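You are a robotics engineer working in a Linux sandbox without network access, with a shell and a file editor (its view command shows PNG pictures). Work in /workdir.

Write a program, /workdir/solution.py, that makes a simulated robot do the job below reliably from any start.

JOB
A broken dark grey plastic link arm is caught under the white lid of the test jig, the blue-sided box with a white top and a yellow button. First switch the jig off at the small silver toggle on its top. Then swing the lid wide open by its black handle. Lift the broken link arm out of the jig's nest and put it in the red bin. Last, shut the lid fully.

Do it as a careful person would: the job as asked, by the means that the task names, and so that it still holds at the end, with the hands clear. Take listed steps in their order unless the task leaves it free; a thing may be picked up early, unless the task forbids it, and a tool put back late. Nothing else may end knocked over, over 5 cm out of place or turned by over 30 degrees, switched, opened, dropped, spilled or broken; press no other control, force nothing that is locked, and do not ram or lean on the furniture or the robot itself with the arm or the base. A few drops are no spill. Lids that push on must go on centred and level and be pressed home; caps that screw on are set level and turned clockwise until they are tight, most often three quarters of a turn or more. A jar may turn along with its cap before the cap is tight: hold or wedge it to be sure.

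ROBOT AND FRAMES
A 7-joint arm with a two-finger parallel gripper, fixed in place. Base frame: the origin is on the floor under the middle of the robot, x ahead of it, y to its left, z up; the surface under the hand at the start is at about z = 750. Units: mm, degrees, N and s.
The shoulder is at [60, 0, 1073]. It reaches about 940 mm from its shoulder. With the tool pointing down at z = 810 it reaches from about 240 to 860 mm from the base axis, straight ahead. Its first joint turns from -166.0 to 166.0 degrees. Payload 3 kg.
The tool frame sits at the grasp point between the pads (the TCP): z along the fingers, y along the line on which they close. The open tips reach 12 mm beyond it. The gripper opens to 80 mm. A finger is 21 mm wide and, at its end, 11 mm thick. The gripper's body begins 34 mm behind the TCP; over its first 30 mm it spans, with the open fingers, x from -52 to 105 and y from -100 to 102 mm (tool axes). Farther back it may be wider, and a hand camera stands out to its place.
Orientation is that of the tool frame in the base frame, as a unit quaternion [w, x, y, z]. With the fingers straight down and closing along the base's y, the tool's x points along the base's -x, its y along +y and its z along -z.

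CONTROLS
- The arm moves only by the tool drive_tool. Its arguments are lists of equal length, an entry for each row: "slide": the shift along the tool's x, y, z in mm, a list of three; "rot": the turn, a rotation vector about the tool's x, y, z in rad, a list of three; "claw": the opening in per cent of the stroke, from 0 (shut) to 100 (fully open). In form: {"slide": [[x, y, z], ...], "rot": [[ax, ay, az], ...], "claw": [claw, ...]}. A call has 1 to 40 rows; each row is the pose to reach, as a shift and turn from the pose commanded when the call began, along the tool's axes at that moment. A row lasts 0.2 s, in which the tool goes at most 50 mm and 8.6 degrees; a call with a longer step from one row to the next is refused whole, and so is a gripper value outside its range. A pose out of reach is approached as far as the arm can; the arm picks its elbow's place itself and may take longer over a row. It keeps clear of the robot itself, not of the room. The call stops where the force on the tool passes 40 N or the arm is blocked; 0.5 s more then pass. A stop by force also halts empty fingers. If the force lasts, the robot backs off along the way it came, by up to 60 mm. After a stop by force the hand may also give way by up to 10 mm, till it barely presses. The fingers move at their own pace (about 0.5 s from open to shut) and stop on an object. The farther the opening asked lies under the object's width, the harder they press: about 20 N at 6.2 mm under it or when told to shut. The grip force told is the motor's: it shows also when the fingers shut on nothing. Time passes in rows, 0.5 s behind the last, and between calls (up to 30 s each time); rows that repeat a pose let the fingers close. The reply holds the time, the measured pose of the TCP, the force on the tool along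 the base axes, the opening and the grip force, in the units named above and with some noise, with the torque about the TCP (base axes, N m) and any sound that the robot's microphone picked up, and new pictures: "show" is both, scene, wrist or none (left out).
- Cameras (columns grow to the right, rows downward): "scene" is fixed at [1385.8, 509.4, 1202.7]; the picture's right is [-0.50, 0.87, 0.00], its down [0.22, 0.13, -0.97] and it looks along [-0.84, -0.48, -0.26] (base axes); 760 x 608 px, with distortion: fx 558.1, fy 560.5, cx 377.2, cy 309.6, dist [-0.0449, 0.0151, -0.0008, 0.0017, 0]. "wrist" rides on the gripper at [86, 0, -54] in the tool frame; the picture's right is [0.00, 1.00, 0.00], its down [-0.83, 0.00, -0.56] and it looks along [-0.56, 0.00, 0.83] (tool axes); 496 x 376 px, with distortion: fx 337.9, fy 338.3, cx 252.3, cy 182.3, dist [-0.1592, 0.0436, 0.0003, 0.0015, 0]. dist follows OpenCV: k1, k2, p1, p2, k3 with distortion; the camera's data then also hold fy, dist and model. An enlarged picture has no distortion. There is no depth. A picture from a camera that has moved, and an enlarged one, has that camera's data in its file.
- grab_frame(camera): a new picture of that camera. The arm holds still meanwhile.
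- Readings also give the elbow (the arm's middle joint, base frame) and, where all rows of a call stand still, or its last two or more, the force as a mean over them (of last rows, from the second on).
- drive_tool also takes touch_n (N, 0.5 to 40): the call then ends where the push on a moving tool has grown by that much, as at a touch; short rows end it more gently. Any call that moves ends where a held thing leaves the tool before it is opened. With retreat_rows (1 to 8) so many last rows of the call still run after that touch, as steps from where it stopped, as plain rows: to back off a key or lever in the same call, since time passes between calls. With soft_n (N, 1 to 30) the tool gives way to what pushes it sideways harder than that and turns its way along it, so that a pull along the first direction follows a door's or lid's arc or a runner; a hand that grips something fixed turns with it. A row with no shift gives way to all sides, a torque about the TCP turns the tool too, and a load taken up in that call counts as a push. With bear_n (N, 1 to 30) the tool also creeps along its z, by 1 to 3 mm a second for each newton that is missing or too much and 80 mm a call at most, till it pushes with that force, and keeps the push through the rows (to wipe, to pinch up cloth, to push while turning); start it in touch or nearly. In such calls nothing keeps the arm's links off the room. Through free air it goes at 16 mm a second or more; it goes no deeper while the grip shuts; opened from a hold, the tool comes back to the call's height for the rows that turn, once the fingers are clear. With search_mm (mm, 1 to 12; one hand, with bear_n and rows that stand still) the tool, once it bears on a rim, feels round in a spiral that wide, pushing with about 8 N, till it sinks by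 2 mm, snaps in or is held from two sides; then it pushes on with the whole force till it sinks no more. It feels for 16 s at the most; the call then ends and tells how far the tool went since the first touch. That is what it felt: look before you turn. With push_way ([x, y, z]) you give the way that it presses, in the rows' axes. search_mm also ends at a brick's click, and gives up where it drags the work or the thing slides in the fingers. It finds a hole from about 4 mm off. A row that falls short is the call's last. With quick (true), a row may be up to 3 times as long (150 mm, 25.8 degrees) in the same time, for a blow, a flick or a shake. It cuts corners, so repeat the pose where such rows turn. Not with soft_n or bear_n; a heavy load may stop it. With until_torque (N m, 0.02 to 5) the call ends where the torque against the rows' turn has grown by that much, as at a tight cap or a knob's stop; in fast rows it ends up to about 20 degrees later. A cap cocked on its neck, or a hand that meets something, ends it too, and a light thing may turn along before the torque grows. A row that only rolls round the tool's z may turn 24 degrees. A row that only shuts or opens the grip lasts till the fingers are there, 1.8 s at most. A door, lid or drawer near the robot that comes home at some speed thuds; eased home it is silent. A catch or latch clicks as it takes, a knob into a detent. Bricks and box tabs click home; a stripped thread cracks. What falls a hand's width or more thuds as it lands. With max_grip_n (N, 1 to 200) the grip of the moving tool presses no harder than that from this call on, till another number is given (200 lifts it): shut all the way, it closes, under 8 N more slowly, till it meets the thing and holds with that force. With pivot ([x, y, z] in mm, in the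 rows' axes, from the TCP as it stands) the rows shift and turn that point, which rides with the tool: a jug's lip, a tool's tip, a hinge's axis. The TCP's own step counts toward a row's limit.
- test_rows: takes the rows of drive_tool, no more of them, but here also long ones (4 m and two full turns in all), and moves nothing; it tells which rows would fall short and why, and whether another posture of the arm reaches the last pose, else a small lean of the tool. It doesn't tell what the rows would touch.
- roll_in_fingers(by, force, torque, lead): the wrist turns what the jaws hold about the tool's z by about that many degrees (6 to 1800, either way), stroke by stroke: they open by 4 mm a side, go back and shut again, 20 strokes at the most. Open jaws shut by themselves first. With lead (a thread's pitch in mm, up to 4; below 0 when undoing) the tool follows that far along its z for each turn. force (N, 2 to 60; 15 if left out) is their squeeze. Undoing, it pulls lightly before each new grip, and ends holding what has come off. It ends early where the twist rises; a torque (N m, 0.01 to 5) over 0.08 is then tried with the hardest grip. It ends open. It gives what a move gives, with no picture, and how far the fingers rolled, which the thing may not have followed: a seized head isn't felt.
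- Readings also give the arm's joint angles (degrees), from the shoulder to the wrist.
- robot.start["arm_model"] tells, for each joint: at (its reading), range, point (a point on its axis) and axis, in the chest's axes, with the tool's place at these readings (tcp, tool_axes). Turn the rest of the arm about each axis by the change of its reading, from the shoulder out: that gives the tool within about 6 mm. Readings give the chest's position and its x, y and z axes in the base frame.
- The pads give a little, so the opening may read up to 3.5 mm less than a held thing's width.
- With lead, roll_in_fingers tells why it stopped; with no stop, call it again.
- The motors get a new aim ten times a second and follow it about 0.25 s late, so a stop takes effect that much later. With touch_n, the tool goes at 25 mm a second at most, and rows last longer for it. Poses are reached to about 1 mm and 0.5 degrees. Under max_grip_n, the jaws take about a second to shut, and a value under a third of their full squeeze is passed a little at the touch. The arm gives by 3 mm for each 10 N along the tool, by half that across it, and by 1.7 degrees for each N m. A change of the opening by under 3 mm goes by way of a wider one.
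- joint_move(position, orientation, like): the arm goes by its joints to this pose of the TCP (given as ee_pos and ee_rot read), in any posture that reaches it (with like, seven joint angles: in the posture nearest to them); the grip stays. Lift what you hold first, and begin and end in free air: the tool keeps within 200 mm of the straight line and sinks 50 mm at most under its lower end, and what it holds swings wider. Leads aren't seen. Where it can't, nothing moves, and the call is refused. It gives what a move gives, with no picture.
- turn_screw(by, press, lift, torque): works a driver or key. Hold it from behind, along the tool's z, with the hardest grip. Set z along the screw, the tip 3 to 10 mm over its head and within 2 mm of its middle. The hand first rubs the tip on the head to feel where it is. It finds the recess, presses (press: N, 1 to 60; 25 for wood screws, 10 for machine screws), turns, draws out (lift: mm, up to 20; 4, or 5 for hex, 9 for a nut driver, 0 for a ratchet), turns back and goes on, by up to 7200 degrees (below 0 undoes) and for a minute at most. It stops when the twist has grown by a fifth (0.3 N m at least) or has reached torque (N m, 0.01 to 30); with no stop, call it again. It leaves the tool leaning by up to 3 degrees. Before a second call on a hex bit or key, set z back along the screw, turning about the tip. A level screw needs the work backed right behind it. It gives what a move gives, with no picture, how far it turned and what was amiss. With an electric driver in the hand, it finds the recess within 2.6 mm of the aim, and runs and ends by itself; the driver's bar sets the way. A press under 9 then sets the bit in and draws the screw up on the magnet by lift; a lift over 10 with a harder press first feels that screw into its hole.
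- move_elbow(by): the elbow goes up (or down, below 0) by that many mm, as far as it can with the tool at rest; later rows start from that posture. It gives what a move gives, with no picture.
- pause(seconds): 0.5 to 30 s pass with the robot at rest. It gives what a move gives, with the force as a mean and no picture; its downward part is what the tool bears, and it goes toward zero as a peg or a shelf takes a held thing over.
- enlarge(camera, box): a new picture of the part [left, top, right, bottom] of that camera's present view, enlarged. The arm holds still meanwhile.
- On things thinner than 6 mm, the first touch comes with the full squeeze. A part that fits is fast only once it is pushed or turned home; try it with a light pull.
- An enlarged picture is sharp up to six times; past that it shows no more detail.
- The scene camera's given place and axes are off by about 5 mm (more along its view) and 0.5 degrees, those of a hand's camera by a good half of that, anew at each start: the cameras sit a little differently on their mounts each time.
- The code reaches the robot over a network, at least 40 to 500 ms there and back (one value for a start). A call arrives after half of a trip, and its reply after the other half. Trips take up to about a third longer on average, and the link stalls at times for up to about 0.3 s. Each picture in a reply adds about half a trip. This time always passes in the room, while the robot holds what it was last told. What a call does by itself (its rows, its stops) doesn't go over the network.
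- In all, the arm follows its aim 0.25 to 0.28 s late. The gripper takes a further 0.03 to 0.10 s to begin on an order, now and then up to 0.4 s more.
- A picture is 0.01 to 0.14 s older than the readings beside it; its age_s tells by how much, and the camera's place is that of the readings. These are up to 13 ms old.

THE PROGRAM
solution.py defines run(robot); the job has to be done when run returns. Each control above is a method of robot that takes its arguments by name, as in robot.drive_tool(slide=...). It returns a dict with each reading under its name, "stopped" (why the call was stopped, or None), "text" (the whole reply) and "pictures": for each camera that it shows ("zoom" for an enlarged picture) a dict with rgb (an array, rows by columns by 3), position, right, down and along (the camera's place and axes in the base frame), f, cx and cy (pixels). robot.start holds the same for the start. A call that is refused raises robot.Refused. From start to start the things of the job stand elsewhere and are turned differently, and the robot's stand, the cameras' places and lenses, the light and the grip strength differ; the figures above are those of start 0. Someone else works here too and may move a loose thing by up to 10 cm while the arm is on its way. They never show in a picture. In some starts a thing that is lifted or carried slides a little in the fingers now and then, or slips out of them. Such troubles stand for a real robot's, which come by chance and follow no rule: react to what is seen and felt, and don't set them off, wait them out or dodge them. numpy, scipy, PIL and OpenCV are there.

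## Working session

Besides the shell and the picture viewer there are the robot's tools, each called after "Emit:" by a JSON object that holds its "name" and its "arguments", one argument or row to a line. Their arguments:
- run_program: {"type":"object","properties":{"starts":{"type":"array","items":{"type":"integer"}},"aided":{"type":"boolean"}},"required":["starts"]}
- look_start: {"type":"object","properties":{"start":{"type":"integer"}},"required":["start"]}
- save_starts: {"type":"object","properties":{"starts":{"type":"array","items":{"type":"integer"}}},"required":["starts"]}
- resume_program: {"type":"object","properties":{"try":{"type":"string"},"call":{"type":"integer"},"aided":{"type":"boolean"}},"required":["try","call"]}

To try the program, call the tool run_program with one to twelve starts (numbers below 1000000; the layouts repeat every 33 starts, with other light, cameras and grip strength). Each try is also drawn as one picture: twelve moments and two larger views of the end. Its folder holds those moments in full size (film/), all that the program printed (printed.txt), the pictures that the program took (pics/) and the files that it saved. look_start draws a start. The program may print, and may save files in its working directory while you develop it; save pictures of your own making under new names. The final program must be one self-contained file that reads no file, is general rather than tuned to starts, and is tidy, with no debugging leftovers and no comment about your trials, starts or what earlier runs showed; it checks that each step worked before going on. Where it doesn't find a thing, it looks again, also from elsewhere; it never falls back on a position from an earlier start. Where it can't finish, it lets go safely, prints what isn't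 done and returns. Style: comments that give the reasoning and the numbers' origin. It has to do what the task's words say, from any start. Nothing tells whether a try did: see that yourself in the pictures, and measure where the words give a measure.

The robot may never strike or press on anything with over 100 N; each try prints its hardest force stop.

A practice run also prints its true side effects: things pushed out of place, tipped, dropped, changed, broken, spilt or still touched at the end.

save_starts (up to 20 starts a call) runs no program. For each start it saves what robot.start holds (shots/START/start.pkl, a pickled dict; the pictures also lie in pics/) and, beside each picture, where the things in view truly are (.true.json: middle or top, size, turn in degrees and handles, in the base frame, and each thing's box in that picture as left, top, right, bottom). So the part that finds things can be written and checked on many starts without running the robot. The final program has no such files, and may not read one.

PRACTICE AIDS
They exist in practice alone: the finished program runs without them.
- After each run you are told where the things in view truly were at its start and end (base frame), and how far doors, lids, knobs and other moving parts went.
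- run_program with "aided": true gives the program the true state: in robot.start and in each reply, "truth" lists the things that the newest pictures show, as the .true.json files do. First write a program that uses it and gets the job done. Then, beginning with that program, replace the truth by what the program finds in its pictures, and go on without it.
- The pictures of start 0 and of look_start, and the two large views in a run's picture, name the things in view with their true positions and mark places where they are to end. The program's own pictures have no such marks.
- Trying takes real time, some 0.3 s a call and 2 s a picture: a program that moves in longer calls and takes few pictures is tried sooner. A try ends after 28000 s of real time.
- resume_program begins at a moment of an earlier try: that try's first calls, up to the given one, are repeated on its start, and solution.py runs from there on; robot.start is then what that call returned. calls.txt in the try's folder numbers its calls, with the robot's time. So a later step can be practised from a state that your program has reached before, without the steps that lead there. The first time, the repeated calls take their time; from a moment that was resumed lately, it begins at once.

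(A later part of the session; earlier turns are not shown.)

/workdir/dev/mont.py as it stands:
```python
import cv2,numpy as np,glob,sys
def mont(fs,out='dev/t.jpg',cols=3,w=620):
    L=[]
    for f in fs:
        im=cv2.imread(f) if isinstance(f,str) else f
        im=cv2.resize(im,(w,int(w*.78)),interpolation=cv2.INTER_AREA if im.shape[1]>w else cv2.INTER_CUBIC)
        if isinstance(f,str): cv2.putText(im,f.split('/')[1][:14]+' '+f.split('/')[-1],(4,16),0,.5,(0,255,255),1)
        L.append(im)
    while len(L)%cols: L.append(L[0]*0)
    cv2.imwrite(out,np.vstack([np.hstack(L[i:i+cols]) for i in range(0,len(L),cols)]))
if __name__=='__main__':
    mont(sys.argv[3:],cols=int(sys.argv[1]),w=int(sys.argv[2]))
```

View /workdir/dev/t21.jpg

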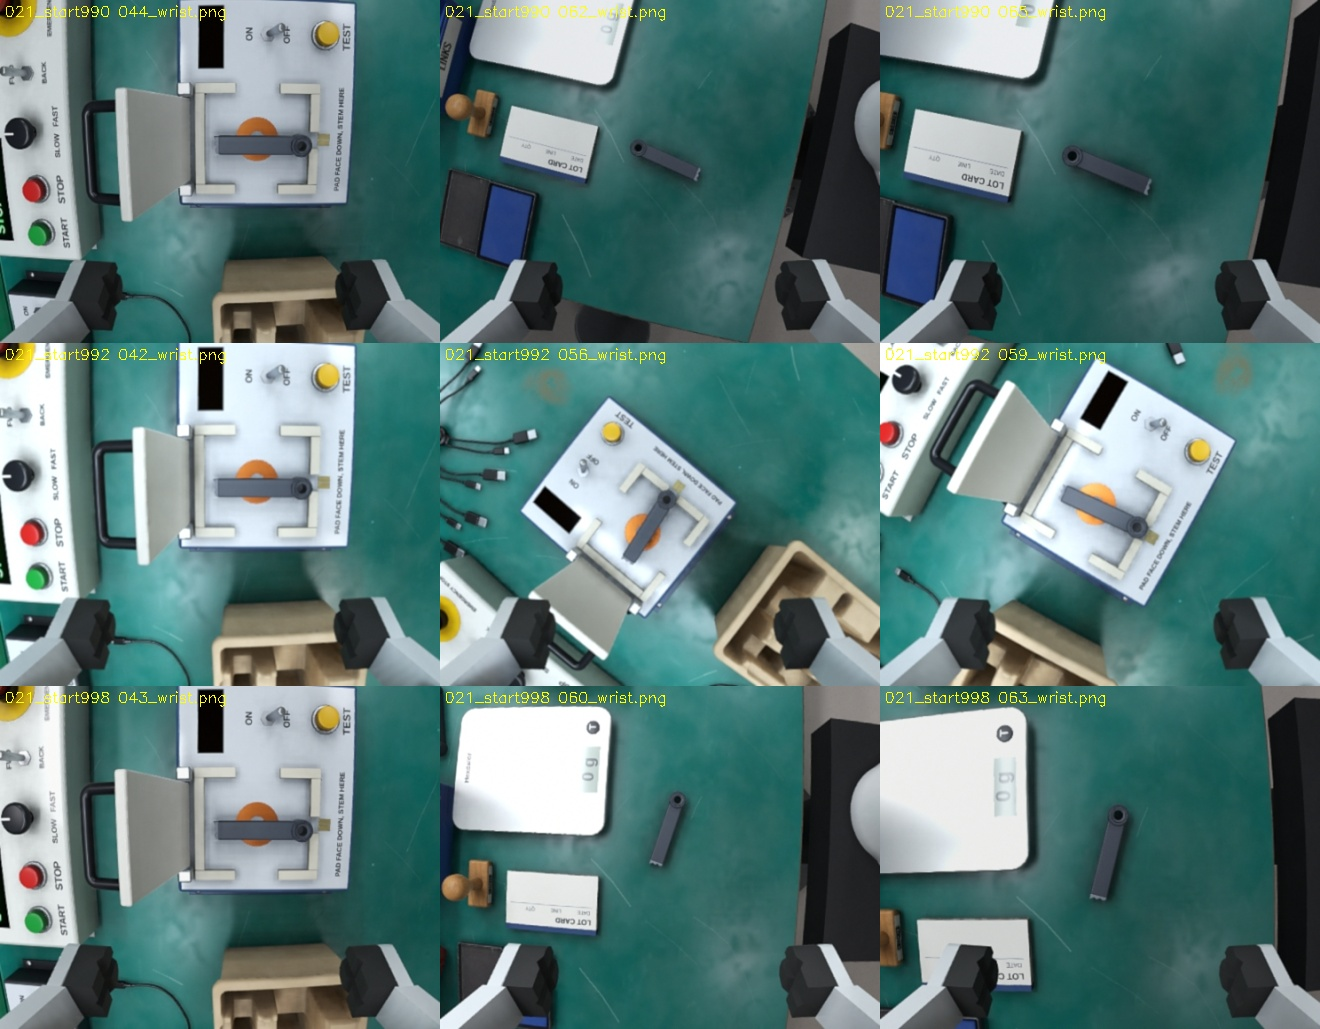

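Emit:
{"name": "run_program", "arguments": {
  "starts": [1001,1002,1003,1004,1005,1006,1007,1008,1009,1010,1011]
}}

```text
start 1001: the program ran to its end; ended at 177 s after 68 calls; force stops 0; side effects: none; picture: runs/022_start1001/film.png
truly, at the start (base frame, mm): pad tester switch middle [594.0, -578.0, 799.0], turned to 22.0 degrees (shut -22.0, open 22.0); tester lid middle [610.0, -475.0, 814.0], turned to 11.8 degrees (shut 0.0, open 105.0); broken link arm middle [593.0, -470.0, 793.0], turned 0.0 degrees; reject bin middle [805.0, 365.0, 812.0], turned -3.0 degrees; check scale tare button middle [499.0, -30.0, 769.0], slid to -0.0 (shut 0.0, open 2.0); empty pulp tray middle [565.0, -230.0, 801.0], turned -88.0 degrees; check scale middle [585.0, 25.0, 759.0], turned -90.0 degrees; swivel collar middle [845.0, -53.0, 894.0], turned to -0.0 degrees (shut -90.0, open 90.0); link arm middle [745.0, -50.0, 758.0], turned -78.0 degrees; short usb lead middle [704.0, -212.0, 752.0]
truly, at the end (base frame, mm): pad tester switch middle [582.0, -578.0, 799.0], turned to -22.0 degrees (shut -22.0, open 22.0); tester lid middle [608.0, -475.0, 801.0], turned to -0.0 degrees (shut 0.0, open 105.0); reject bin middle [805.0, 365.0, 813.0], turned -3.0 degrees; test button middle [530.0, -578.0, 794.0], slid to -0.0 (shut 0.0, open 4.0); wide cable end middle [607.0, -684.0, 754.0], turned 141.0 degrees; small cable end middle [644.0, -700.0, 753.0], turned 131.0 degrees; wide cable end middle [675.0, -687.0, 754.0], turned 125.0 degrees; empty pulp tray middle [565.0, -230.0, 801.0], turned -88.0 degrees; loose lead end middle [654.0, -736.0, 754.0]; speed dial middle [828.0, -485.0, 825.0], turned to 0.0 degrees (shut -120.0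, open 120.0); small cable end middle [707.0, -705.0, 753.0], turned 115.0 degrees; wide cable end middle [740.0, -671.0, 754.0], turned 111.0 degrees; direction switch middle [834.0, -542.0, 824.0], turned to 22.0 degrees (shut -22.0, open 22.0); loose lead end middle [674.0, -744.0, 754.0]; stop button middle [825.0, -428.0, 819.0], slid to -0.0 (shut 0.0, open 4.0); start button middle [825.0, -382.0, 819.0], slid to -0.0 (shut 0.0, open 4.0)
truly, parts that move: pad tester switch turns from -22 (shut) to 22 (open) degrees: 22 at the start, -22 to 22 on the way, -22 at the end; tester lid turns from 0 (shut) to 105 (open) degrees: 11.8 at the start, -0 to 105 on the way, -0 at the end; check scale tare button slides from 0 (shut) to 2 (open) mm: -0 at the start, -0 to -0 on the way, -0 at the end; swivel collar turns from -90 (shut) to 90 (open) degrees: -0 at the start, -0 to -0 on the way, -0 at the end; lead tester switch turns from -22 (shut) to 22 (open) degrees: -22 at the start, -22 to -22 on the way, -22 at the end; speed dial turns from -120 (shut) to 120 (open) degrees: 0 at the start, 0 to 0 on the way, 0 at the end; stop button slides from 0 (shut) to 4 (open) mm: -0 at the start, -0 to -0 on the way, -0 at the end; direction switch turns from -22 (shut) to 22 (open) degrees: 22 at the start, 22 to 22 on the way, 22 at the end
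Done: the jig is off, the link is in the red bin and the lid is shut.

start 1002: the program ran to its end; ended at 180 s after 67 calls; force stops 0; side effects: none; picture: runs/022_start1002/film.png
truly, at the start (base frame, mm): pad tester switch middle [594.0, -478.0, 799.0], turned to 22.0 degrees (shut -22.0, open 22.0); tester lid middle [610.0, -375.0, 814.0], turned to 11.8 degrees (shut 0.0, open 105.0); broken link arm middle [593.0, -370.0, 793.0], turned 0.0 degrees; reject bin middle [845.0, 412.0, 812.0], turned -84.0 degrees; check scale tare button middle [499.0, 70.0, 769.0], slid to -0.0 (shut 0.0, open 2.0); empty pulp tray middle [565.0, -130.0, 801.0], turned -88.0 degrees; check scale middle [585.0, 125.0, 759.0], turned -90.0 degrees
truly, at the end (base frame, mm): pad tester switch middle [582.0, -478.0, 799.0], turned to -22.0 degrees (shut -22.0, open 22.0); tester lid middle [608.0, -375.0, 801.0], turned to -0.0 degrees (shut 0.0, open 105.0); broken link arm middle [814.0, 423.0, 763.0], turned -147.0 degrees; reject bin middle [845.0, 412.0, 812.0], turned -84.0 degrees; test button middle [530.0, -478.0, 794.0], slid to -0.0 (shut 0.0, open 4.0); wide cable end middle [607.0, -584.0, 754.0], turned 141.0 degrees; small cable end middle [644.0, -600.0, 753.0], turned 131.0 degrees; wide cable end middle [675.0, -587.0, 754.0], turned 125.0 degrees; empty pulp tray middle [565.0, -130.0, 801.0], turned -88.0 degrees; loose lead end middle [655.0, -636.0, 754.0]; speed dial middle [828.0, -385.0, 825.0], turned to 0.0 degrees (shut -120.0, open 120.0); small cable end middle [707.0, -605.0, 753.0], turned 115.0 degrees; wide cable end middle [740.0, -571.0, 754.0], turned 111.0 degrees; loose lead end middle [674.0, -643.0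, 754.0]; direction switch middle [834.0, -442.0, 824.0], turned to 22.0 degrees (shut -22.0, open 22.0); stop button middle [825.0, -328.0, 819.0], slid to -0.0 (shut 0.0, open 4.0)
truly, parts that move: pad tester switch turns from -22 (shut) to 22 (open) degrees: 22 at the start, -22 to 22 on the way, -22 at the end; tester lid turns from 0 (shut) to 105 (open) degrees: 11.8 at the start, -0 to 102.9 on the way, -0 at the end; check scale tare button slides from 0 (shut) to 2 (open) mm: -0 at the start, -0 to -0 on the way, -0 at the end; test button slides from 0 (shut) to 4 (open) mm: -0 at the start, -0 to -0 on the way, -0 at the end; swivel collar turns from -90 (shut) to 90 (open) degrees: -0 at the start, -0 to -0 on the way, -0 at the end; start button slides from 0 (shut) to 4 (open) mm: -0 at the start, -0 to -0 on the way, -0 at the end; lead tester switch turns from -22 (shut) to 22 (open) degrees: -22 at the start, -22 to -22 on the way, -22 at the end; stop button slides from 0 (shut) to 4 (open) mm: -0 at the start, -0 to -0 on the way, -0 at the end
Done: the jig is off, the link is in the red bin and the lid is shut.

start 1003: the program ran to its end; ended at 185 s after 67 calls; force stops 0; side effects: none; picture: runs/022_start1003/film.png
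truly, at the start (base frame, mm): pad tester switch middle [594.0, -578.0, 799.0], turned to 22.0 degrees (shut -22.0, open 22.0); tester lid middle [610.0, -475.0, 814.0], turned to 11.8 degrees (shut 0.0, open 105.0); broken link arm middle [593.0, -470.0, 793.0], turned 0.0 degrees; reject bin middle [814.0, 357.0, 812.0], turned 14.0 degrees
truly, at the end (base frame, mm): pad tester switch middle [582.0, -578.0, 799.0], turned to -22.0 degrees (shut -22.0, open 22.0); tester lid middle [608.0, -475.0, 801.0], turned to -0.0 degrees (shut 0.0, open 105.0); broken link arm middle [812.0, 387.0, 762.0], turned 158.0 degrees; reject bin middle [813.0, 356.0, 813.0], turned 14.0 degrees; test button middle [530.0, -578.0, 794.0], slid to -0.0 (shut 0.0, open 4.0); wide cable end middle [607.0, -684.0, 754.0], turned 141.0 degrees; small cable end middle [644.0, -700.0, 753.0], turned 131.0 degrees; wide cable end middle [675.0, -687.0, 754.0], turned 125.0 degrees; empty pulp tray middle [565.0, -230.0, 801.0], turned -88.0 degrees; loose lead end middle [655.0, -736.0, 754.0]; speed dial middle [828.0, -485.0, 825.0], turned to 0.0 degrees (shut -120.0, open 120.0); small cable end middle [707.0, -705.0, 753.0], turned 115.0 degrees; wide cable end middle [740.0, -671.0, 754.0], turned 111.0 degrees; direction switch middle [834.0, -542.0, 824.0], turned to 22.0 degrees (shut -22.0, open 22.0); loose lead end middle [674.0, -743.0, 754.0]; stop button middle [825.0, -428.0, 819.0], slid to -0.0 (shut 0.0, open 4.0)
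truly, parts that move: pad tester switch turns from -22 (shut) to 22 (open) degrees: 22 at the start, -22 to 22 on the way, -22 at the end; tester lid turns from 0 (shut) to 105 (open) degrees: 11.8 at the start, -0 to 102.8 on the way, -0 at the end; check scale tare button slides from 0 (shut) to 2 (open) mm: -0 at the start, -0 to -0 on the way, -0 at the end; swivel collar turns from -90 (shut) to 90 (open) degrees: -0 at the start, -0 to -0 on the way, -0 at the end; test button slides from 0 (shut) to 4 (open) mm: -0 at the start, -0 to -0 on the way, -0 at the end; speed dial turns from -120 (shut) to 120 (open) degrees: 0 at the start, 0 to 0 on the way, 0 at the end; stop button slides from 0 (shut) to 4 (open) mm: -0 at the start, -0 to -0 on the way, -0 at the end; direction switch turns from -22 (shut) to 22 (open) degrees: 22 at the start, 22 to 22 on the way, 22 at the end
Done: the jig is off, the link is in the red bin and the lid is shut.

start 1004: the program ran to its end; ended at 185 s after 67 calls; force stops 0; side effects: none; picture: runs/022_start1004/film.png
truly, at the start (base frame, mm): pad tester switch middle [594.0, -578.0, 799.0], turned to 22.0 degrees (shut -22.0, open 22.0); tester lid middle [610.0, -475.0, 814.0], turned to 11.8 degrees (shut 0.0, open 105.0); broken link arm middle [593.0, -470.0, 793.0], turned 0.0 degrees; reject bin middle [831.0, 408.0, 812.0], turned 1.0 degrees; empty pulp tray middle [565.0, -230.0, 801.0], turned -88.0 degrees; test button middle [530.0, -578.0, 794.0], slid to -0.0 (shut 0.0, open 4.0)
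truly, at the end (base frame, mm): pad tester switch middle [582.0, -578.0, 799.0], turned to -22.0 degrees (shut -22.0, open 22.0); tester lid middle [608.0, -475.0, 801.0], turned to -0.0 degrees (shut 0.0, open 105.0); broken link arm middle [867.0, 415.0, 763.0], turned -113.0 degrees; reject bin middle [831.0, 408.0, 813.0], turned 1.0 degrees; test button middle [530.0, -578.0, 794.0], slid to -0.0 (shut 0.0, open 4.0); wide cable end middle [607.0, -684.0, 754.0], turned 141.0 degrees; small cable end middle [644.0, -700.0, 753.0], turned 131.0 degrees; wide cable end middle [675.0, -687.0, 754.0], turned 125.0 degrees; empty pulp tray middle [565.0, -230.0, 801.0], turned -88.0 degrees; loose lead end middle [655.0, -736.0, 754.0]; speed dial middle [828.0, -485.0, 825.0], turned to 0.0 degrees (shut -120.0, open 120.0); small cable end middle [707.0, -705.0, 753.0], turned 115.0 degrees; wide cable end middle [740.0, -671.0, 754.0], turned 111.0 degrees; direction switch middle [834.0, -542.0, 824.0], turned to 22.0 degrees (shut -22.0, open 22.0); loose lead end middle [674.0, -743.0, 754.0]; stop button middle [825.0, -428.0, 819.0], slid to -0.0 (shut 0.0, open 4.0)
truly, parts that move: pad tester switch turns from -22 (shut) to 22 (open) degrees: 22 at the start, -22 to 22 on the way, -22 at the end; tester lid turns from 0 (shut) to 105 (open) degrees: 11.8 at the start, -0 to 103.6 on the way, -0 at the end; test button slides from 0 (shut) to 4 (open) mm: -0 at the start, -0 to -0 on the way, -0 at the end; check scale tare button slides from 0 (shut) to 2 (open) mm: -0 at the start, -0 to -0 on the way, -0 at the end; swivel collar turns from -90 (shut) to 90 (open) degrees: -0 at the start, -0 to -0 on the way, -0 at the end; speed dial turns from -120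 (shut) to 120 (open) degrees: 0 at the start, 0 to 0 on the way, 0 at the end; stop button slides from 0 (shut) to 4 (open) mm: -0 at the start, -0 to -0 on the way, -0 at the end; direction switch turns from -22 (shut) to 22 (open) degrees: 22 at the start, 22 to 22 on the way, 22 at the end
Done: the jig is off, the link is in the red bin and the lid is shut.

start 1005: the program ran to its end; ended at 217 s after 84 calls; force stops 0; side effects: none; picture: runs/022_start1005/film.png
truly, at the start (base frame, mm): pad tester switch middle [594.0, -578.0, 799.0], turned to 22.0 degrees (shut -22.0, open 22.0); tester lid middle [610.0, -475.0, 814.0], turned to 11.8 degrees (shut 0.0, open 105.0); broken link arm middle [593.0, -470.0, 793.0], turned 0.0 degrees; reject bin middle [848.0, 318.0, 812.0], turned -98.0 degrees
truly, at the end (base frame, mm): pad tester switch middle [582.0, -578.0, 799.0], turned to -22.0 degrees (shut -22.0, open 22.0); tester lid middle [608.0, -475.0, 801.0], turned to -0.0 degrees (shut 0.0, open 105.0); broken link arm middle [812.0, 329.0, 763.0], turned -6.0 degrees; reject bin middle [848.0, 318.0, 812.0], turned -97.0 degrees; test button middle [530.0, -578.0, 794.0], slid to -0.0 (shut 0.0, open 4.0); wide cable end middle [607.0, -684.0, 754.0], turned 141.0 degrees; small cable end middle [644.0, -700.0, 753.0], turned 131.0 degrees; wide cable end middle [675.0, -687.0, 754.0], turned 125.0 degrees; empty pulp tray middle [565.0, -230.0, 801.0], turned -88.0 degrees; loose lead end middle [655.0, -736.0, 754.0]; speed dial middle [828.0, -485.0, 825.0], turned to 0.0 degrees (shut -120.0, open 120.0); small cable end middle [707.0, -705.0, 753.0], turned 115.0 degrees; direction switch middle [834.0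, -542.0, 824.0], turned to 22.0 degrees (shut -22.0, open 22.0); wide cable end middle [740.0, -671.0, 754.0], turned 111.0 degrees; loose lead end middle [674.0, -743.0, 754.0]; stop button middle [825.0, -428.0, 819.0], slid to -0.0 (shut 0.0, open 4.0)
truly, parts that move: pad tester switch turns from -22 (shut) to 22 (open) degrees: 22 at the start, -22 to 22 on the way, -22 at the end; tester lid turns from 0 (shut) to 105 (open) degrees: 11.8 at the start, -0 to 103.6 on the way, -0 at the end; check scale tare button slides from 0 (shut) to 2 (open) mm: -0 at the start, -0 to -0 on the way, -0 at the end; swivel collar turns from -90 (shut) to 90 (open) degrees: -0 at the start, -0 to -0 on the way, -0 at the end; lead tester switch turns from -22 (shut) to 22 (open) degrees: -22 at the start, -22 to -22 on the way, -22 at the end; test button slides from 0 (shut) to 4 (open) mm: -0 at the start, -0 to -0 on the way, -0 at the end; speed dial turns from -120 (shut) to 120 (open) degrees: 0 at the start, 0 to 0 on the way, 0 at the end; stop button slides from 0 (shut) to 4 (open) mm: -0 at the start, -0 to -0 on the way, -0 at the end
Done: the jig is off, the link is in the red bin and the lid is shut.

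start 1006: the program ran to its end; ended at 170 s after 67 calls; force stops 0; side effects: none; picture: runs/022_start1006/film.png
truly, at the start (base frame, mm): tester lid middle [610.0, -375.0, 814.0], turned to 11.8 degrees (shut 0.0, open 105.0); reject bin middle [793.0, 449.0, 812.0], turned 172.0 degrees; check scale tare button middle [499.0, 70.0, 769.0], slid to -0.0 (shut 0.0, open 2.0); check scale middle [585.0, 125.0, 759.0], turned -90.0 degrees; empty pulp tray middle [565.0, -130.0, 801.0], turned -88.0 degrees
truly, at the end (base frame, mm): pad tester switch middle [582.0, -478.0, 799.0], turned to -22.0 degrees (shut -22.0, open 22.0); tester lid middle [608.0, -375.0, 801.0], turned to -0.0 degrees (shut 0.0, open 105.0); broken link arm middle [772.0, 408.0, 763.0], turned -111.0 degrees; reject bin middle [793.0, 449.0, 813.0], turned 172.0 degrees; test button middle [530.0, -478.0, 794.0], slid to -0.0 (shut 0.0, open 4.0); wide cable end middle [607.0, -584.0, 754.0], turned 141.0 degrees; small cable end middle [644.0, -600.0, 753.0], turned 131.0 degrees; empty pulp tray middle [565.0, -130.0, 801.0], turned -88.0 degrees; wide cable end middle [675.0, -587.0, 754.0], turned 125.0 degrees; loose lead end middle [655.0, -636.0, 754.0]; speed dial middle [828.0, -385.0, 825.0], turned to 0.0 degrees (shut -120.0, open 120.0); small cable end middle [707.0, -605.0, 753.0], turned 115.0 degrees; wide cable end middle [740.0, -571.0, 754.0], turned 111.0 degrees; direction switch middle [834.0, -442.0, 824.0], turned to 22.0 degrees (shut -22.0, open 22.0); loose lead end middle [674.0, -643.0, 754.0]; stop button middle [825.0, -328.0, 819.0], slid to -0.0 (shut 0.0, open 4.0)
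truly, parts that move: tester lid turns from 0 (shut) to 105 (open) degrees: 11.8 at the start, -0 to 102 on the way, -0 at the end; check scale tare button slides from 0 (shut) to 2 (open) mm: -0 at the start, -0 to -0 on the way, -0 at the end; test button slides from 0 (shut) to 4 (open) mm: -0 at the start, -0 to -0 on the way, -0 at the end; pad tester switch turns from -22 (shut) to 22 (open) degrees: 22 at the start, -22 to 22 on the way, -22 at the end; swivel collar turns from -90 (shut) to 90 (open) degrees: -0 at the start, -0 to -0 on the way, -0 at the end; start button slides from 0 (shut) to 4 (open) mm: -0 at the start, -0 to -0 on the way, -0 at the end; speed dial turns from -120 (shut) to 120 (open) degrees: 0 at the start, 0 to 0 on the way, 0 at the end; stop button slides from 0 (shut) to 4 (open) mm: -0 at the start, -0 to -0 on the way, -0 at the end
Done: the jig is off, the link is in the red bin and the lid is shut.

start 1007: the program ran to its end; ended at 191 s after 67 calls; force stops 0; side effects: none; picture: runs/022_start1007/film.png
truly, at the start (base frame, mm): pad tester switch middle [594.0, -578.0, 799.0], turned to 22.0 degrees (shut -22.0, open 22.0); tester lid middle [610.0, -475.0, 814.0], turned to 11.8 degrees (shut 0.0, open 105.0); broken link arm middle [593.0, -470.0, 793.0], turned 0.0 degrees; reject bin middle [828.0, 360.0, 812.0], turned -148.0 degrees
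truly, at the end (base frame, mm): pad tester switch middle [582.0, -578.0, 799.0], turned to -22.0 degrees (shut -22.0, open 22.0); tester lid middle [608.0, -475.0, 801.0], turned to -0.0 degrees (shut 0.0, open 105.0); reject bin middle [828.0, 360.0, 813.0], turned -148.0 degrees; test button middle [530.0, -578.0, 794.0], slid to -0.0 (shut 0.0, open 4.0); wide cable end middle [607.0, -684.0, 754.0], turned 141.0 degrees; small cable end middle [644.0, -700.0, 753.0], turned 131.0 degrees; wide cable end middle [675.0, -687.0, 754.0], turned 125.0 degrees; empty pulp tray middle [565.0, -230.0, 801.0], turned -88.0 degrees; loose lead end middle [655.0, -736.0, 754.0]; speed dial middle [828.0, -485.0, 825.0], turned to 0.0 degrees (shut -120.0, open 120.0); small cable end middle [707.0, -705.0, 753.0], turned 115.0 degrees; wide cable end middle [740.0, -671.0, 754.0], turned 111.0 degrees; direction switch middle [834.0, -542.0, 824.0], turned to 22.0 degrees (shut -22.0, open 22.0); loose lead end middle [674.0, -743.0, 754.0]; stop button middle [825.0, -428.0, 819.0], slid to -0.0 (shut 0.0, open 4.0); emergency stop knob middle [845.0, -608.0, 840.0], slid to 0.0 (shut 0.0, open 8.0)
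truly, parts that move: pad tester switch turns from -22 (shut) to 22 (open) degrees: 22 at the start, -22 to 22 on the way, -22 at the end; tester lid turns from 0 (shut) to 105 (open) degrees: 11.8 at the start, -0 to 102.8 on the way, -0 at the end; check scale tare button slides from 0 (shut) to 2 (open) mm: -0 at the start, -0 to -0 on the way, -0 at the end; swivel collar turns from -90 (shut) to 90 (open) degrees: -0 at the start, -0 to -0 on the way, -0 at the end; lead tester switch turns from -22 (shut) to 22 (open) degrees: -22 at the start, -22 to -22 on the way, -22 at the end; speed dial turns from -120 (shut) to 120 (open) degrees: 0 at the start, 0 to 0 on the way, 0 at the end; stop button slides from 0 (shut) to 4 (open) mm: -0 at the start, -0 to -0 on the way, -0 at the end; direction switch turns from -22 (shut) to 22 (open) degrees: 22 at the start, 22 to 22 on the way, 22 at the end
Done: the jig is off, the link is in the red bin and the lid is shut.

start 1008: the program ran to its end; ended at 177 s after 67 calls; force stops 0; side effects: none; picture: runs/022_start1008/film.png
truly, at the start (base frame, mm): pad tester switch middle [594.0, -528.0, 799.0], turned to 22.0 degrees (shut -22.0, open 22.0); tester lid middle [610.0, -425.0, 814.0], turned to 11.8 degrees (shut 0.0, open 105.0); broken link arm middle [593.0, -420.0, 793.0], turned 0.0 degrees; reject bin middle [788.0, 426.0, 812.0], turned 176.0 degrees; empty pulp tray middle [565.0, -180.0, 801.0], turned -88.0 degrees; check scale tare button middle [499.0, 20.0, 769.0], slid to -0.0 (shut 0.0, open 2.0)
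truly, at the end (base frame, mm): pad tester switch middle [582.0, -528.0, 799.0], turned to -22.0 degrees (shut -22.0, open 22.0); tester lid middle [608.0, -425.0, 801.0], turned to -0.0 degrees (shut 0.0, open 105.0); reject bin middle [788.0, 426.0, 813.0], turned 176.0 degrees; test button middle [530.0, -528.0, 794.0], slid to -0.0 (shut 0.0, open 4.0); wide cable end middle [607.0, -634.0, 754.0], turned 141.0 degrees; small cable end middle [644.0, -650.0, 753.0], turned 131.0 degrees; wide cable end middle [675.0, -637.0, 754.0], turned 125.0 degrees; empty pulp tray middle [565.0, -180.0, 801.0], turned -88.0 degrees; loose lead end middle [654.0, -686.0, 754.0]; speed dial middle [828.0, -435.0, 825.0], turned to 0.0 degrees (shut -120.0, open 120.0); small cable end middle [707.0, -655.0, 753.0], turned 115.0 degrees; wide cable end middle [740.0, -621.0, 754.0], turned 111.0 degrees; direction switch middle [834.0, -492.0, 824.0], turned to 22.0 degrees (shut -22.0, open 22.0); loose lead end middle [674.0, -694.0, 754.0]; stop button middle [825.0, -378.0, 819.0], slid to -0.0 (shut 0.0, open 4.0); emergency stop knob middle [845.0, -558.0, 840.0], slid to 0.0 (shut 0.0, open 8.0)
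truly, parts that move: pad tester switch turns from -22 (shut) to 22 (open) degrees: 22 at the start, -22 to 22 on the way, -22 at the end; tester lid turns from 0 (shut) to 105 (open) degrees: 11.8 at the start, -0 to 102.3 on the way, -0 at the end; check scale tare button slides from 0 (shut) to 2 (open) mm: -0 at the start, -0 to -0 on the way, -0 at the end; swivel collar turns from -90 (shut) to 90 (open) degrees: -0 at the start, -0 to -0 on the way, -0 at the end; lead tester switch turns from -22 (shut) to 22 (open) degrees: -22 at the start, -22 to -22 on the way, -22 at the end; start button slides from 0 (shut) to 4 (open) mm: -0 at the start, -0 to -0 on the way, -0 at the end; test button slides from 0 (shut) to 4 (open) mm: -0 at the start, -0 to -0 on the way, -0 at the end; speed dial turns from -120 (shut) to 120 (open) degrees: 0 at the start, 0 to 0 on the way, 0 at the end
Done: the jig is off, the link is in the red bin and the lid is shut.

start 1009: the program ran to its end; ended at 165 s after 67 calls; force stops 0; side effects: none; picture: runs/022_start1009/film.png
truly, at the start (base frame, mm): pad tester switch middle [594.0, -578.0, 799.0], turned to 22.0 degrees (shut -22.0, open 22.0); tester lid middle [610.0, -475.0, 814.0], turned to 11.8 degrees (shut 0.0, open 105.0); broken link arm middle [593.0, -470.0, 793.0], turned 0.0 degrees; reject bin middle [802.0, 403.0, 812.0], turned 11.0 degrees
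truly, at the end (base frame, mm): pad tester switch middle [582.0, -578.0, 799.0], turned to -22.0 degrees (shut -22.0, open 22.0); tester lid middle [608.0, -475.0, 801.0], turned to -0.0 degrees (shut 0.0, open 105.0); broken link arm middle [836.0, 385.0, 762.0], turned -115.0 degrees; reject bin middle [802.0, 403.0, 813.0], turned 11.0 degrees; test button middle [530.0, -578.0, 794.0], slid to -0.0 (shut 0.0, open 4.0); wide cable end middle [607.0, -684.0, 754.0], turned 141.0 degrees; small cable end middle [644.0, -700.0, 753.0], turned 131.0 degrees; wide cable end middle [675.0, -687.0, 754.0], turned 125.0 degrees; empty pulp tray middle [565.0, -230.0, 801.0], turned -88.0 degrees; loose lead end middle [655.0, -736.0, 754.0]; speed dial middle [828.0, -485.0, 825.0], turned to 0.0 degrees (shut -120.0, open 120.0); small cable end middle [707.0, -705.0, 753.0], turned 115.0 degrees; wide cable end middle [740.0, -671.0, 754.0], turned 111.0 degrees; direction switch middle [834.0, -542.0, 824.0], turned to 22.0 degrees (shut -22.0, open 22.0); loose lead end middle [674.0, -743.0, 754.0]; stop button middle [825.0, -428.0, 819.0], slid to -0.0 (shut 0.0, open 4.0)
truly, parts that move: pad tester switch turns from -22 (shut) to 22 (open) degrees: 22 at the start, -22 to 22 on the way, -22 at the end; tester lid turns from 0 (shut) to 105 (open) degrees: 11.8 at the start, -0 to 101.7 on the way, -0 at the end; check scale tare button slides from 0 (shut) to 2 (open) mm: -0 at the start, -0 to -0 on the way, -0 at the end; swivel collar turns from -90 (shut) to 90 (open) degrees: -0 at the start, -0 to -0 on the way, -0 at the end; test button slides from 0 (shut) to 4 (open) mm: -0 at the start, -0 to -0 on the way, -0 at the end; speed dial turns from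 -120 (shut) to 120 (open) degrees: 0 at the start, 0 to 0 on the way, 0 at the end; stop button slides from 0 (shut) to 4 (open) mm: -0 at the start, -0 to -0 on the way, -0 at the end; direction switch turns from -22 (shut) to 22 (open) degrees: 22 at the start, 22 to 22 on the way, 22 at the end
Done: the jig is off, the link is in the red bin and the lid is shut.

start 1010: the program ran to its end; ended at 164 s after 67 calls; force stops 0; side effects: none; picture: runs/022_start1010/film.png
truly, at the start (base frame, mm): pad tester switch middle [594.0, -578.0, 799.0], turned to 22.0 degrees (shut -22.0, open 22.0); tester lid middle [610.0, -475.0, 814.0], turned to 11.8 degrees (shut 0.0, open 105.0); broken link arm middle [593.0, -470.0, 793.0], turned 0.0 degrees; reject bin middle [809.0, 332.0, 812.0], turned 0.0 degrees; empty pulp tray middle [565.0, -230.0, 801.0], turned -88.0 degrees; test button middle [530.0, -578.0, 794.0], slid to -0.0 (shut 0.0, open 4.0)
truly, at the end (base frame, mm): pad tester switch middle [582.0, -578.0, 799.0], turned to -22.0 degrees (shut -22.0, open 22.0); tester lid middle [608.0, -475.0, 801.0], turned to -0.0 degrees (shut 0.0, open 105.0); reject bin middle [807.0, 331.0, 813.0], turned -1.0 degrees; test button middle [530.0, -578.0, 794.0], slid to -0.0 (shut 0.0, open 4.0); wide cable end middle [607.0, -684.0, 754.0], turned 141.0 degrees; small cable end middle [644.0, -700.0, 753.0], turned 131.0 degrees; wide cable end middle [675.0, -687.0, 754.0], turned 125.0 degrees; empty pulp tray middle [565.0, -230.0, 801.0], turned -88.0 degrees; loose lead end middle [655.0, -736.0, 754.0]; speed dial middle [828.0, -485.0, 825.0], turned to 0.0 degrees (shut -120.0, open 120.0); small cable end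 middle [707.0, -705.0, 753.0], turned 115.0 degrees; wide cable end middle [740.0, -671.0, 754.0], turned 111.0 degrees; direction switch middle [834.0, -542.0, 824.0], turned to 22.0 degrees (shut -22.0, open 22.0); loose lead end middle [674.0, -743.0, 754.0]; stop button middle [825.0, -428.0, 819.0], slid to -0.0 (shut 0.0, open 4.0); emergency stop knob middle [845.0, -608.0, 840.0], slid to 0.0 (shut 0.0, open 8.0)
truly, parts that move: pad tester switch turns from -22 (shut) to 22 (open) degrees: 22 at the start, -22 to 22 on the way, -22 at the end; tester lid turns from 0 (shut) to 105 (open) degrees: 11.8 at the start, -0 to 103.3 on the way, -0 at the end; test button slides from 0 (shut) to 4 (open) mm: -0 at the start, -0 to -0 on the way, -0 at the end; check scale tare button slides from 0 (shut) to 2 (open) mm: -0 at the start, -0 to -0 on the way, -0 at the end; swivel collar turns from -90 (shut) to 90 (open) degrees: -0 at the start, -0 to -0 on the way, -0 at the end; lead tester switch turns from -22 (shut) to 22 (open) degrees: -22 at the start, -22 to -22 on the way, -22 at the end; speed dial turns from -120 (shut) to 120 (open) degrees: 0 at the start, 0 to 0 on the way, 0 at the end; stop button slides from 0 (shut) to 4 (open) mm: -0 at the start, -0 to -0 on the way, -0 at the end
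Done: the jig is off, the link is in the red bin and the lid is shut.

start 1011: the program ran to its end; ended at 233 s after 83 calls; force stops 0; side effects: none; picture: runs/022_start1011/film.png
truly, at the start (base frame, mm): pad tester switch middle [594.0, -578.0, 799.0], turned to 22.0 degrees (shut -22.0, open 22.0); tester lid middle [610.0, -475.0, 814.0], turned to 11.8 degrees (shut 0.0, open 105.0); broken link arm middle [593.0, -470.0, 793.0], turned 0.0 degrees; reject bin middle [815.0, 359.0, 812.0], turned 15.0 degrees; empty pulp tray middle [565.0, -230.0, 801.0], turned -88.0 degrees; check scale tare button middle [499.0, -30.0, 769.0], slid to -0.0 (shut 0.0, open 2.0)
truly, at the end (base frame, mm): pad tester switch middle [582.0, -578.0, 799.0], turned to -22.0 degrees (shut -22.0, open 22.0); tester lid middle [608.0, -475.0, 801.0], turned to -0.0 degrees (shut 0.0, open 105.0); broken link arm middle [847.0, 373.0, 762.0], turned -95.0 degrees; reject bin middle [814.0, 359.0, 813.0], turned 15.0 degrees; test button middle [530.0, -578.0, 794.0], slid to -0.0 (shut 0.0, open 4.0); wide cable end middle [607.0, -684.0, 754.0], turned 141.0 degrees; small cable end middle [644.0, -700.0, 753.0], turned 131.0 degrees; wide cable end middle [675.0, -687.0, 754.0], turned 125.0 degrees; empty pulp tray middle [565.0, -230.0, 801.0], turned -88.0 degrees; loose lead end middle [655.0, -736.0, 754.0]; speed dial middle [828.0, -485.0, 825.0], turned to 0.0 degrees (shut -120.0, open 120.0); small cable end middle [707.0, -705.0, 753.0], turned 115.0 degrees; wide cable end middle [740.0, -671.0, 754.0], turned 111.0 degrees; direction switch middle [834.0, -542.0, 824.0], turned to 22.0 degrees (shut -22.0, open 22.0); loose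 lead end middle [674.0, -743.0, 754.0]; stop button middle [825.0, -428.0, 819.0], slid to -0.0 (shut 0.0, open 4.0)
truly, parts that move: pad tester switch turns from -22 (shut) to 22 (open) degrees: 22 at the start, -22 to 22 on the way, -22 at the end; tester lid turns from 0 (shut) to 105 (open) degrees: 11.8 at the start, -0 to 102.7 on the way, -0 at the end; check scale tare button slides from 0 (shut) to 2 (open) mm: -0 at the start, -0 to -0 on the way, -0 at the end; swivel collar turns from -90 (shut) to 90 (open) degrees: -0 at the start, -0 to -0 on the way, -0 at the end; lead tester switch turns from -22 (shut) to 22 (open) degrees: -22 at the start, -22 to -22 on the way, -22 at the end; speed dial turns from -120 (shut) to 120 (open) degrees: 0 at the start, 0 to 0 on the way, 0 at the end; stop button slides from 0 (shut) to 4 (open) mm: -0 at the start, -0 to -0 on the way, -0 at the end; direction switch turns from -22 (shut) to 22 (open) degrees: 22 at the start, 22 to 22 on the way, 22 at the end
Done: the jig is off, the link is in the red bin and the lid is shut.
```

```bash
cd /workdir && for s in $(seq 1001 1011); do echo -n "$s:$(ls runs/022_start$s/pics/*.png | wc -l) "; done; python3 dev/mont.py 4 400 $(for s in $(seq 1001 1011); do ls runs/022_start$s/pics/*.png | tail -3 | head -1; done) $(for s in 1005 1011; do ls runs/022_start$s/pics/*.png | tail -6 | head -2; done); cp dev/t.jpg dev/t22.jpg
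```

```text
1001:16 1002:16 1003:16 1004:16 1005:18 1006:16 1007:16 1008:16 1009:16 1010:16 1011:18 
```

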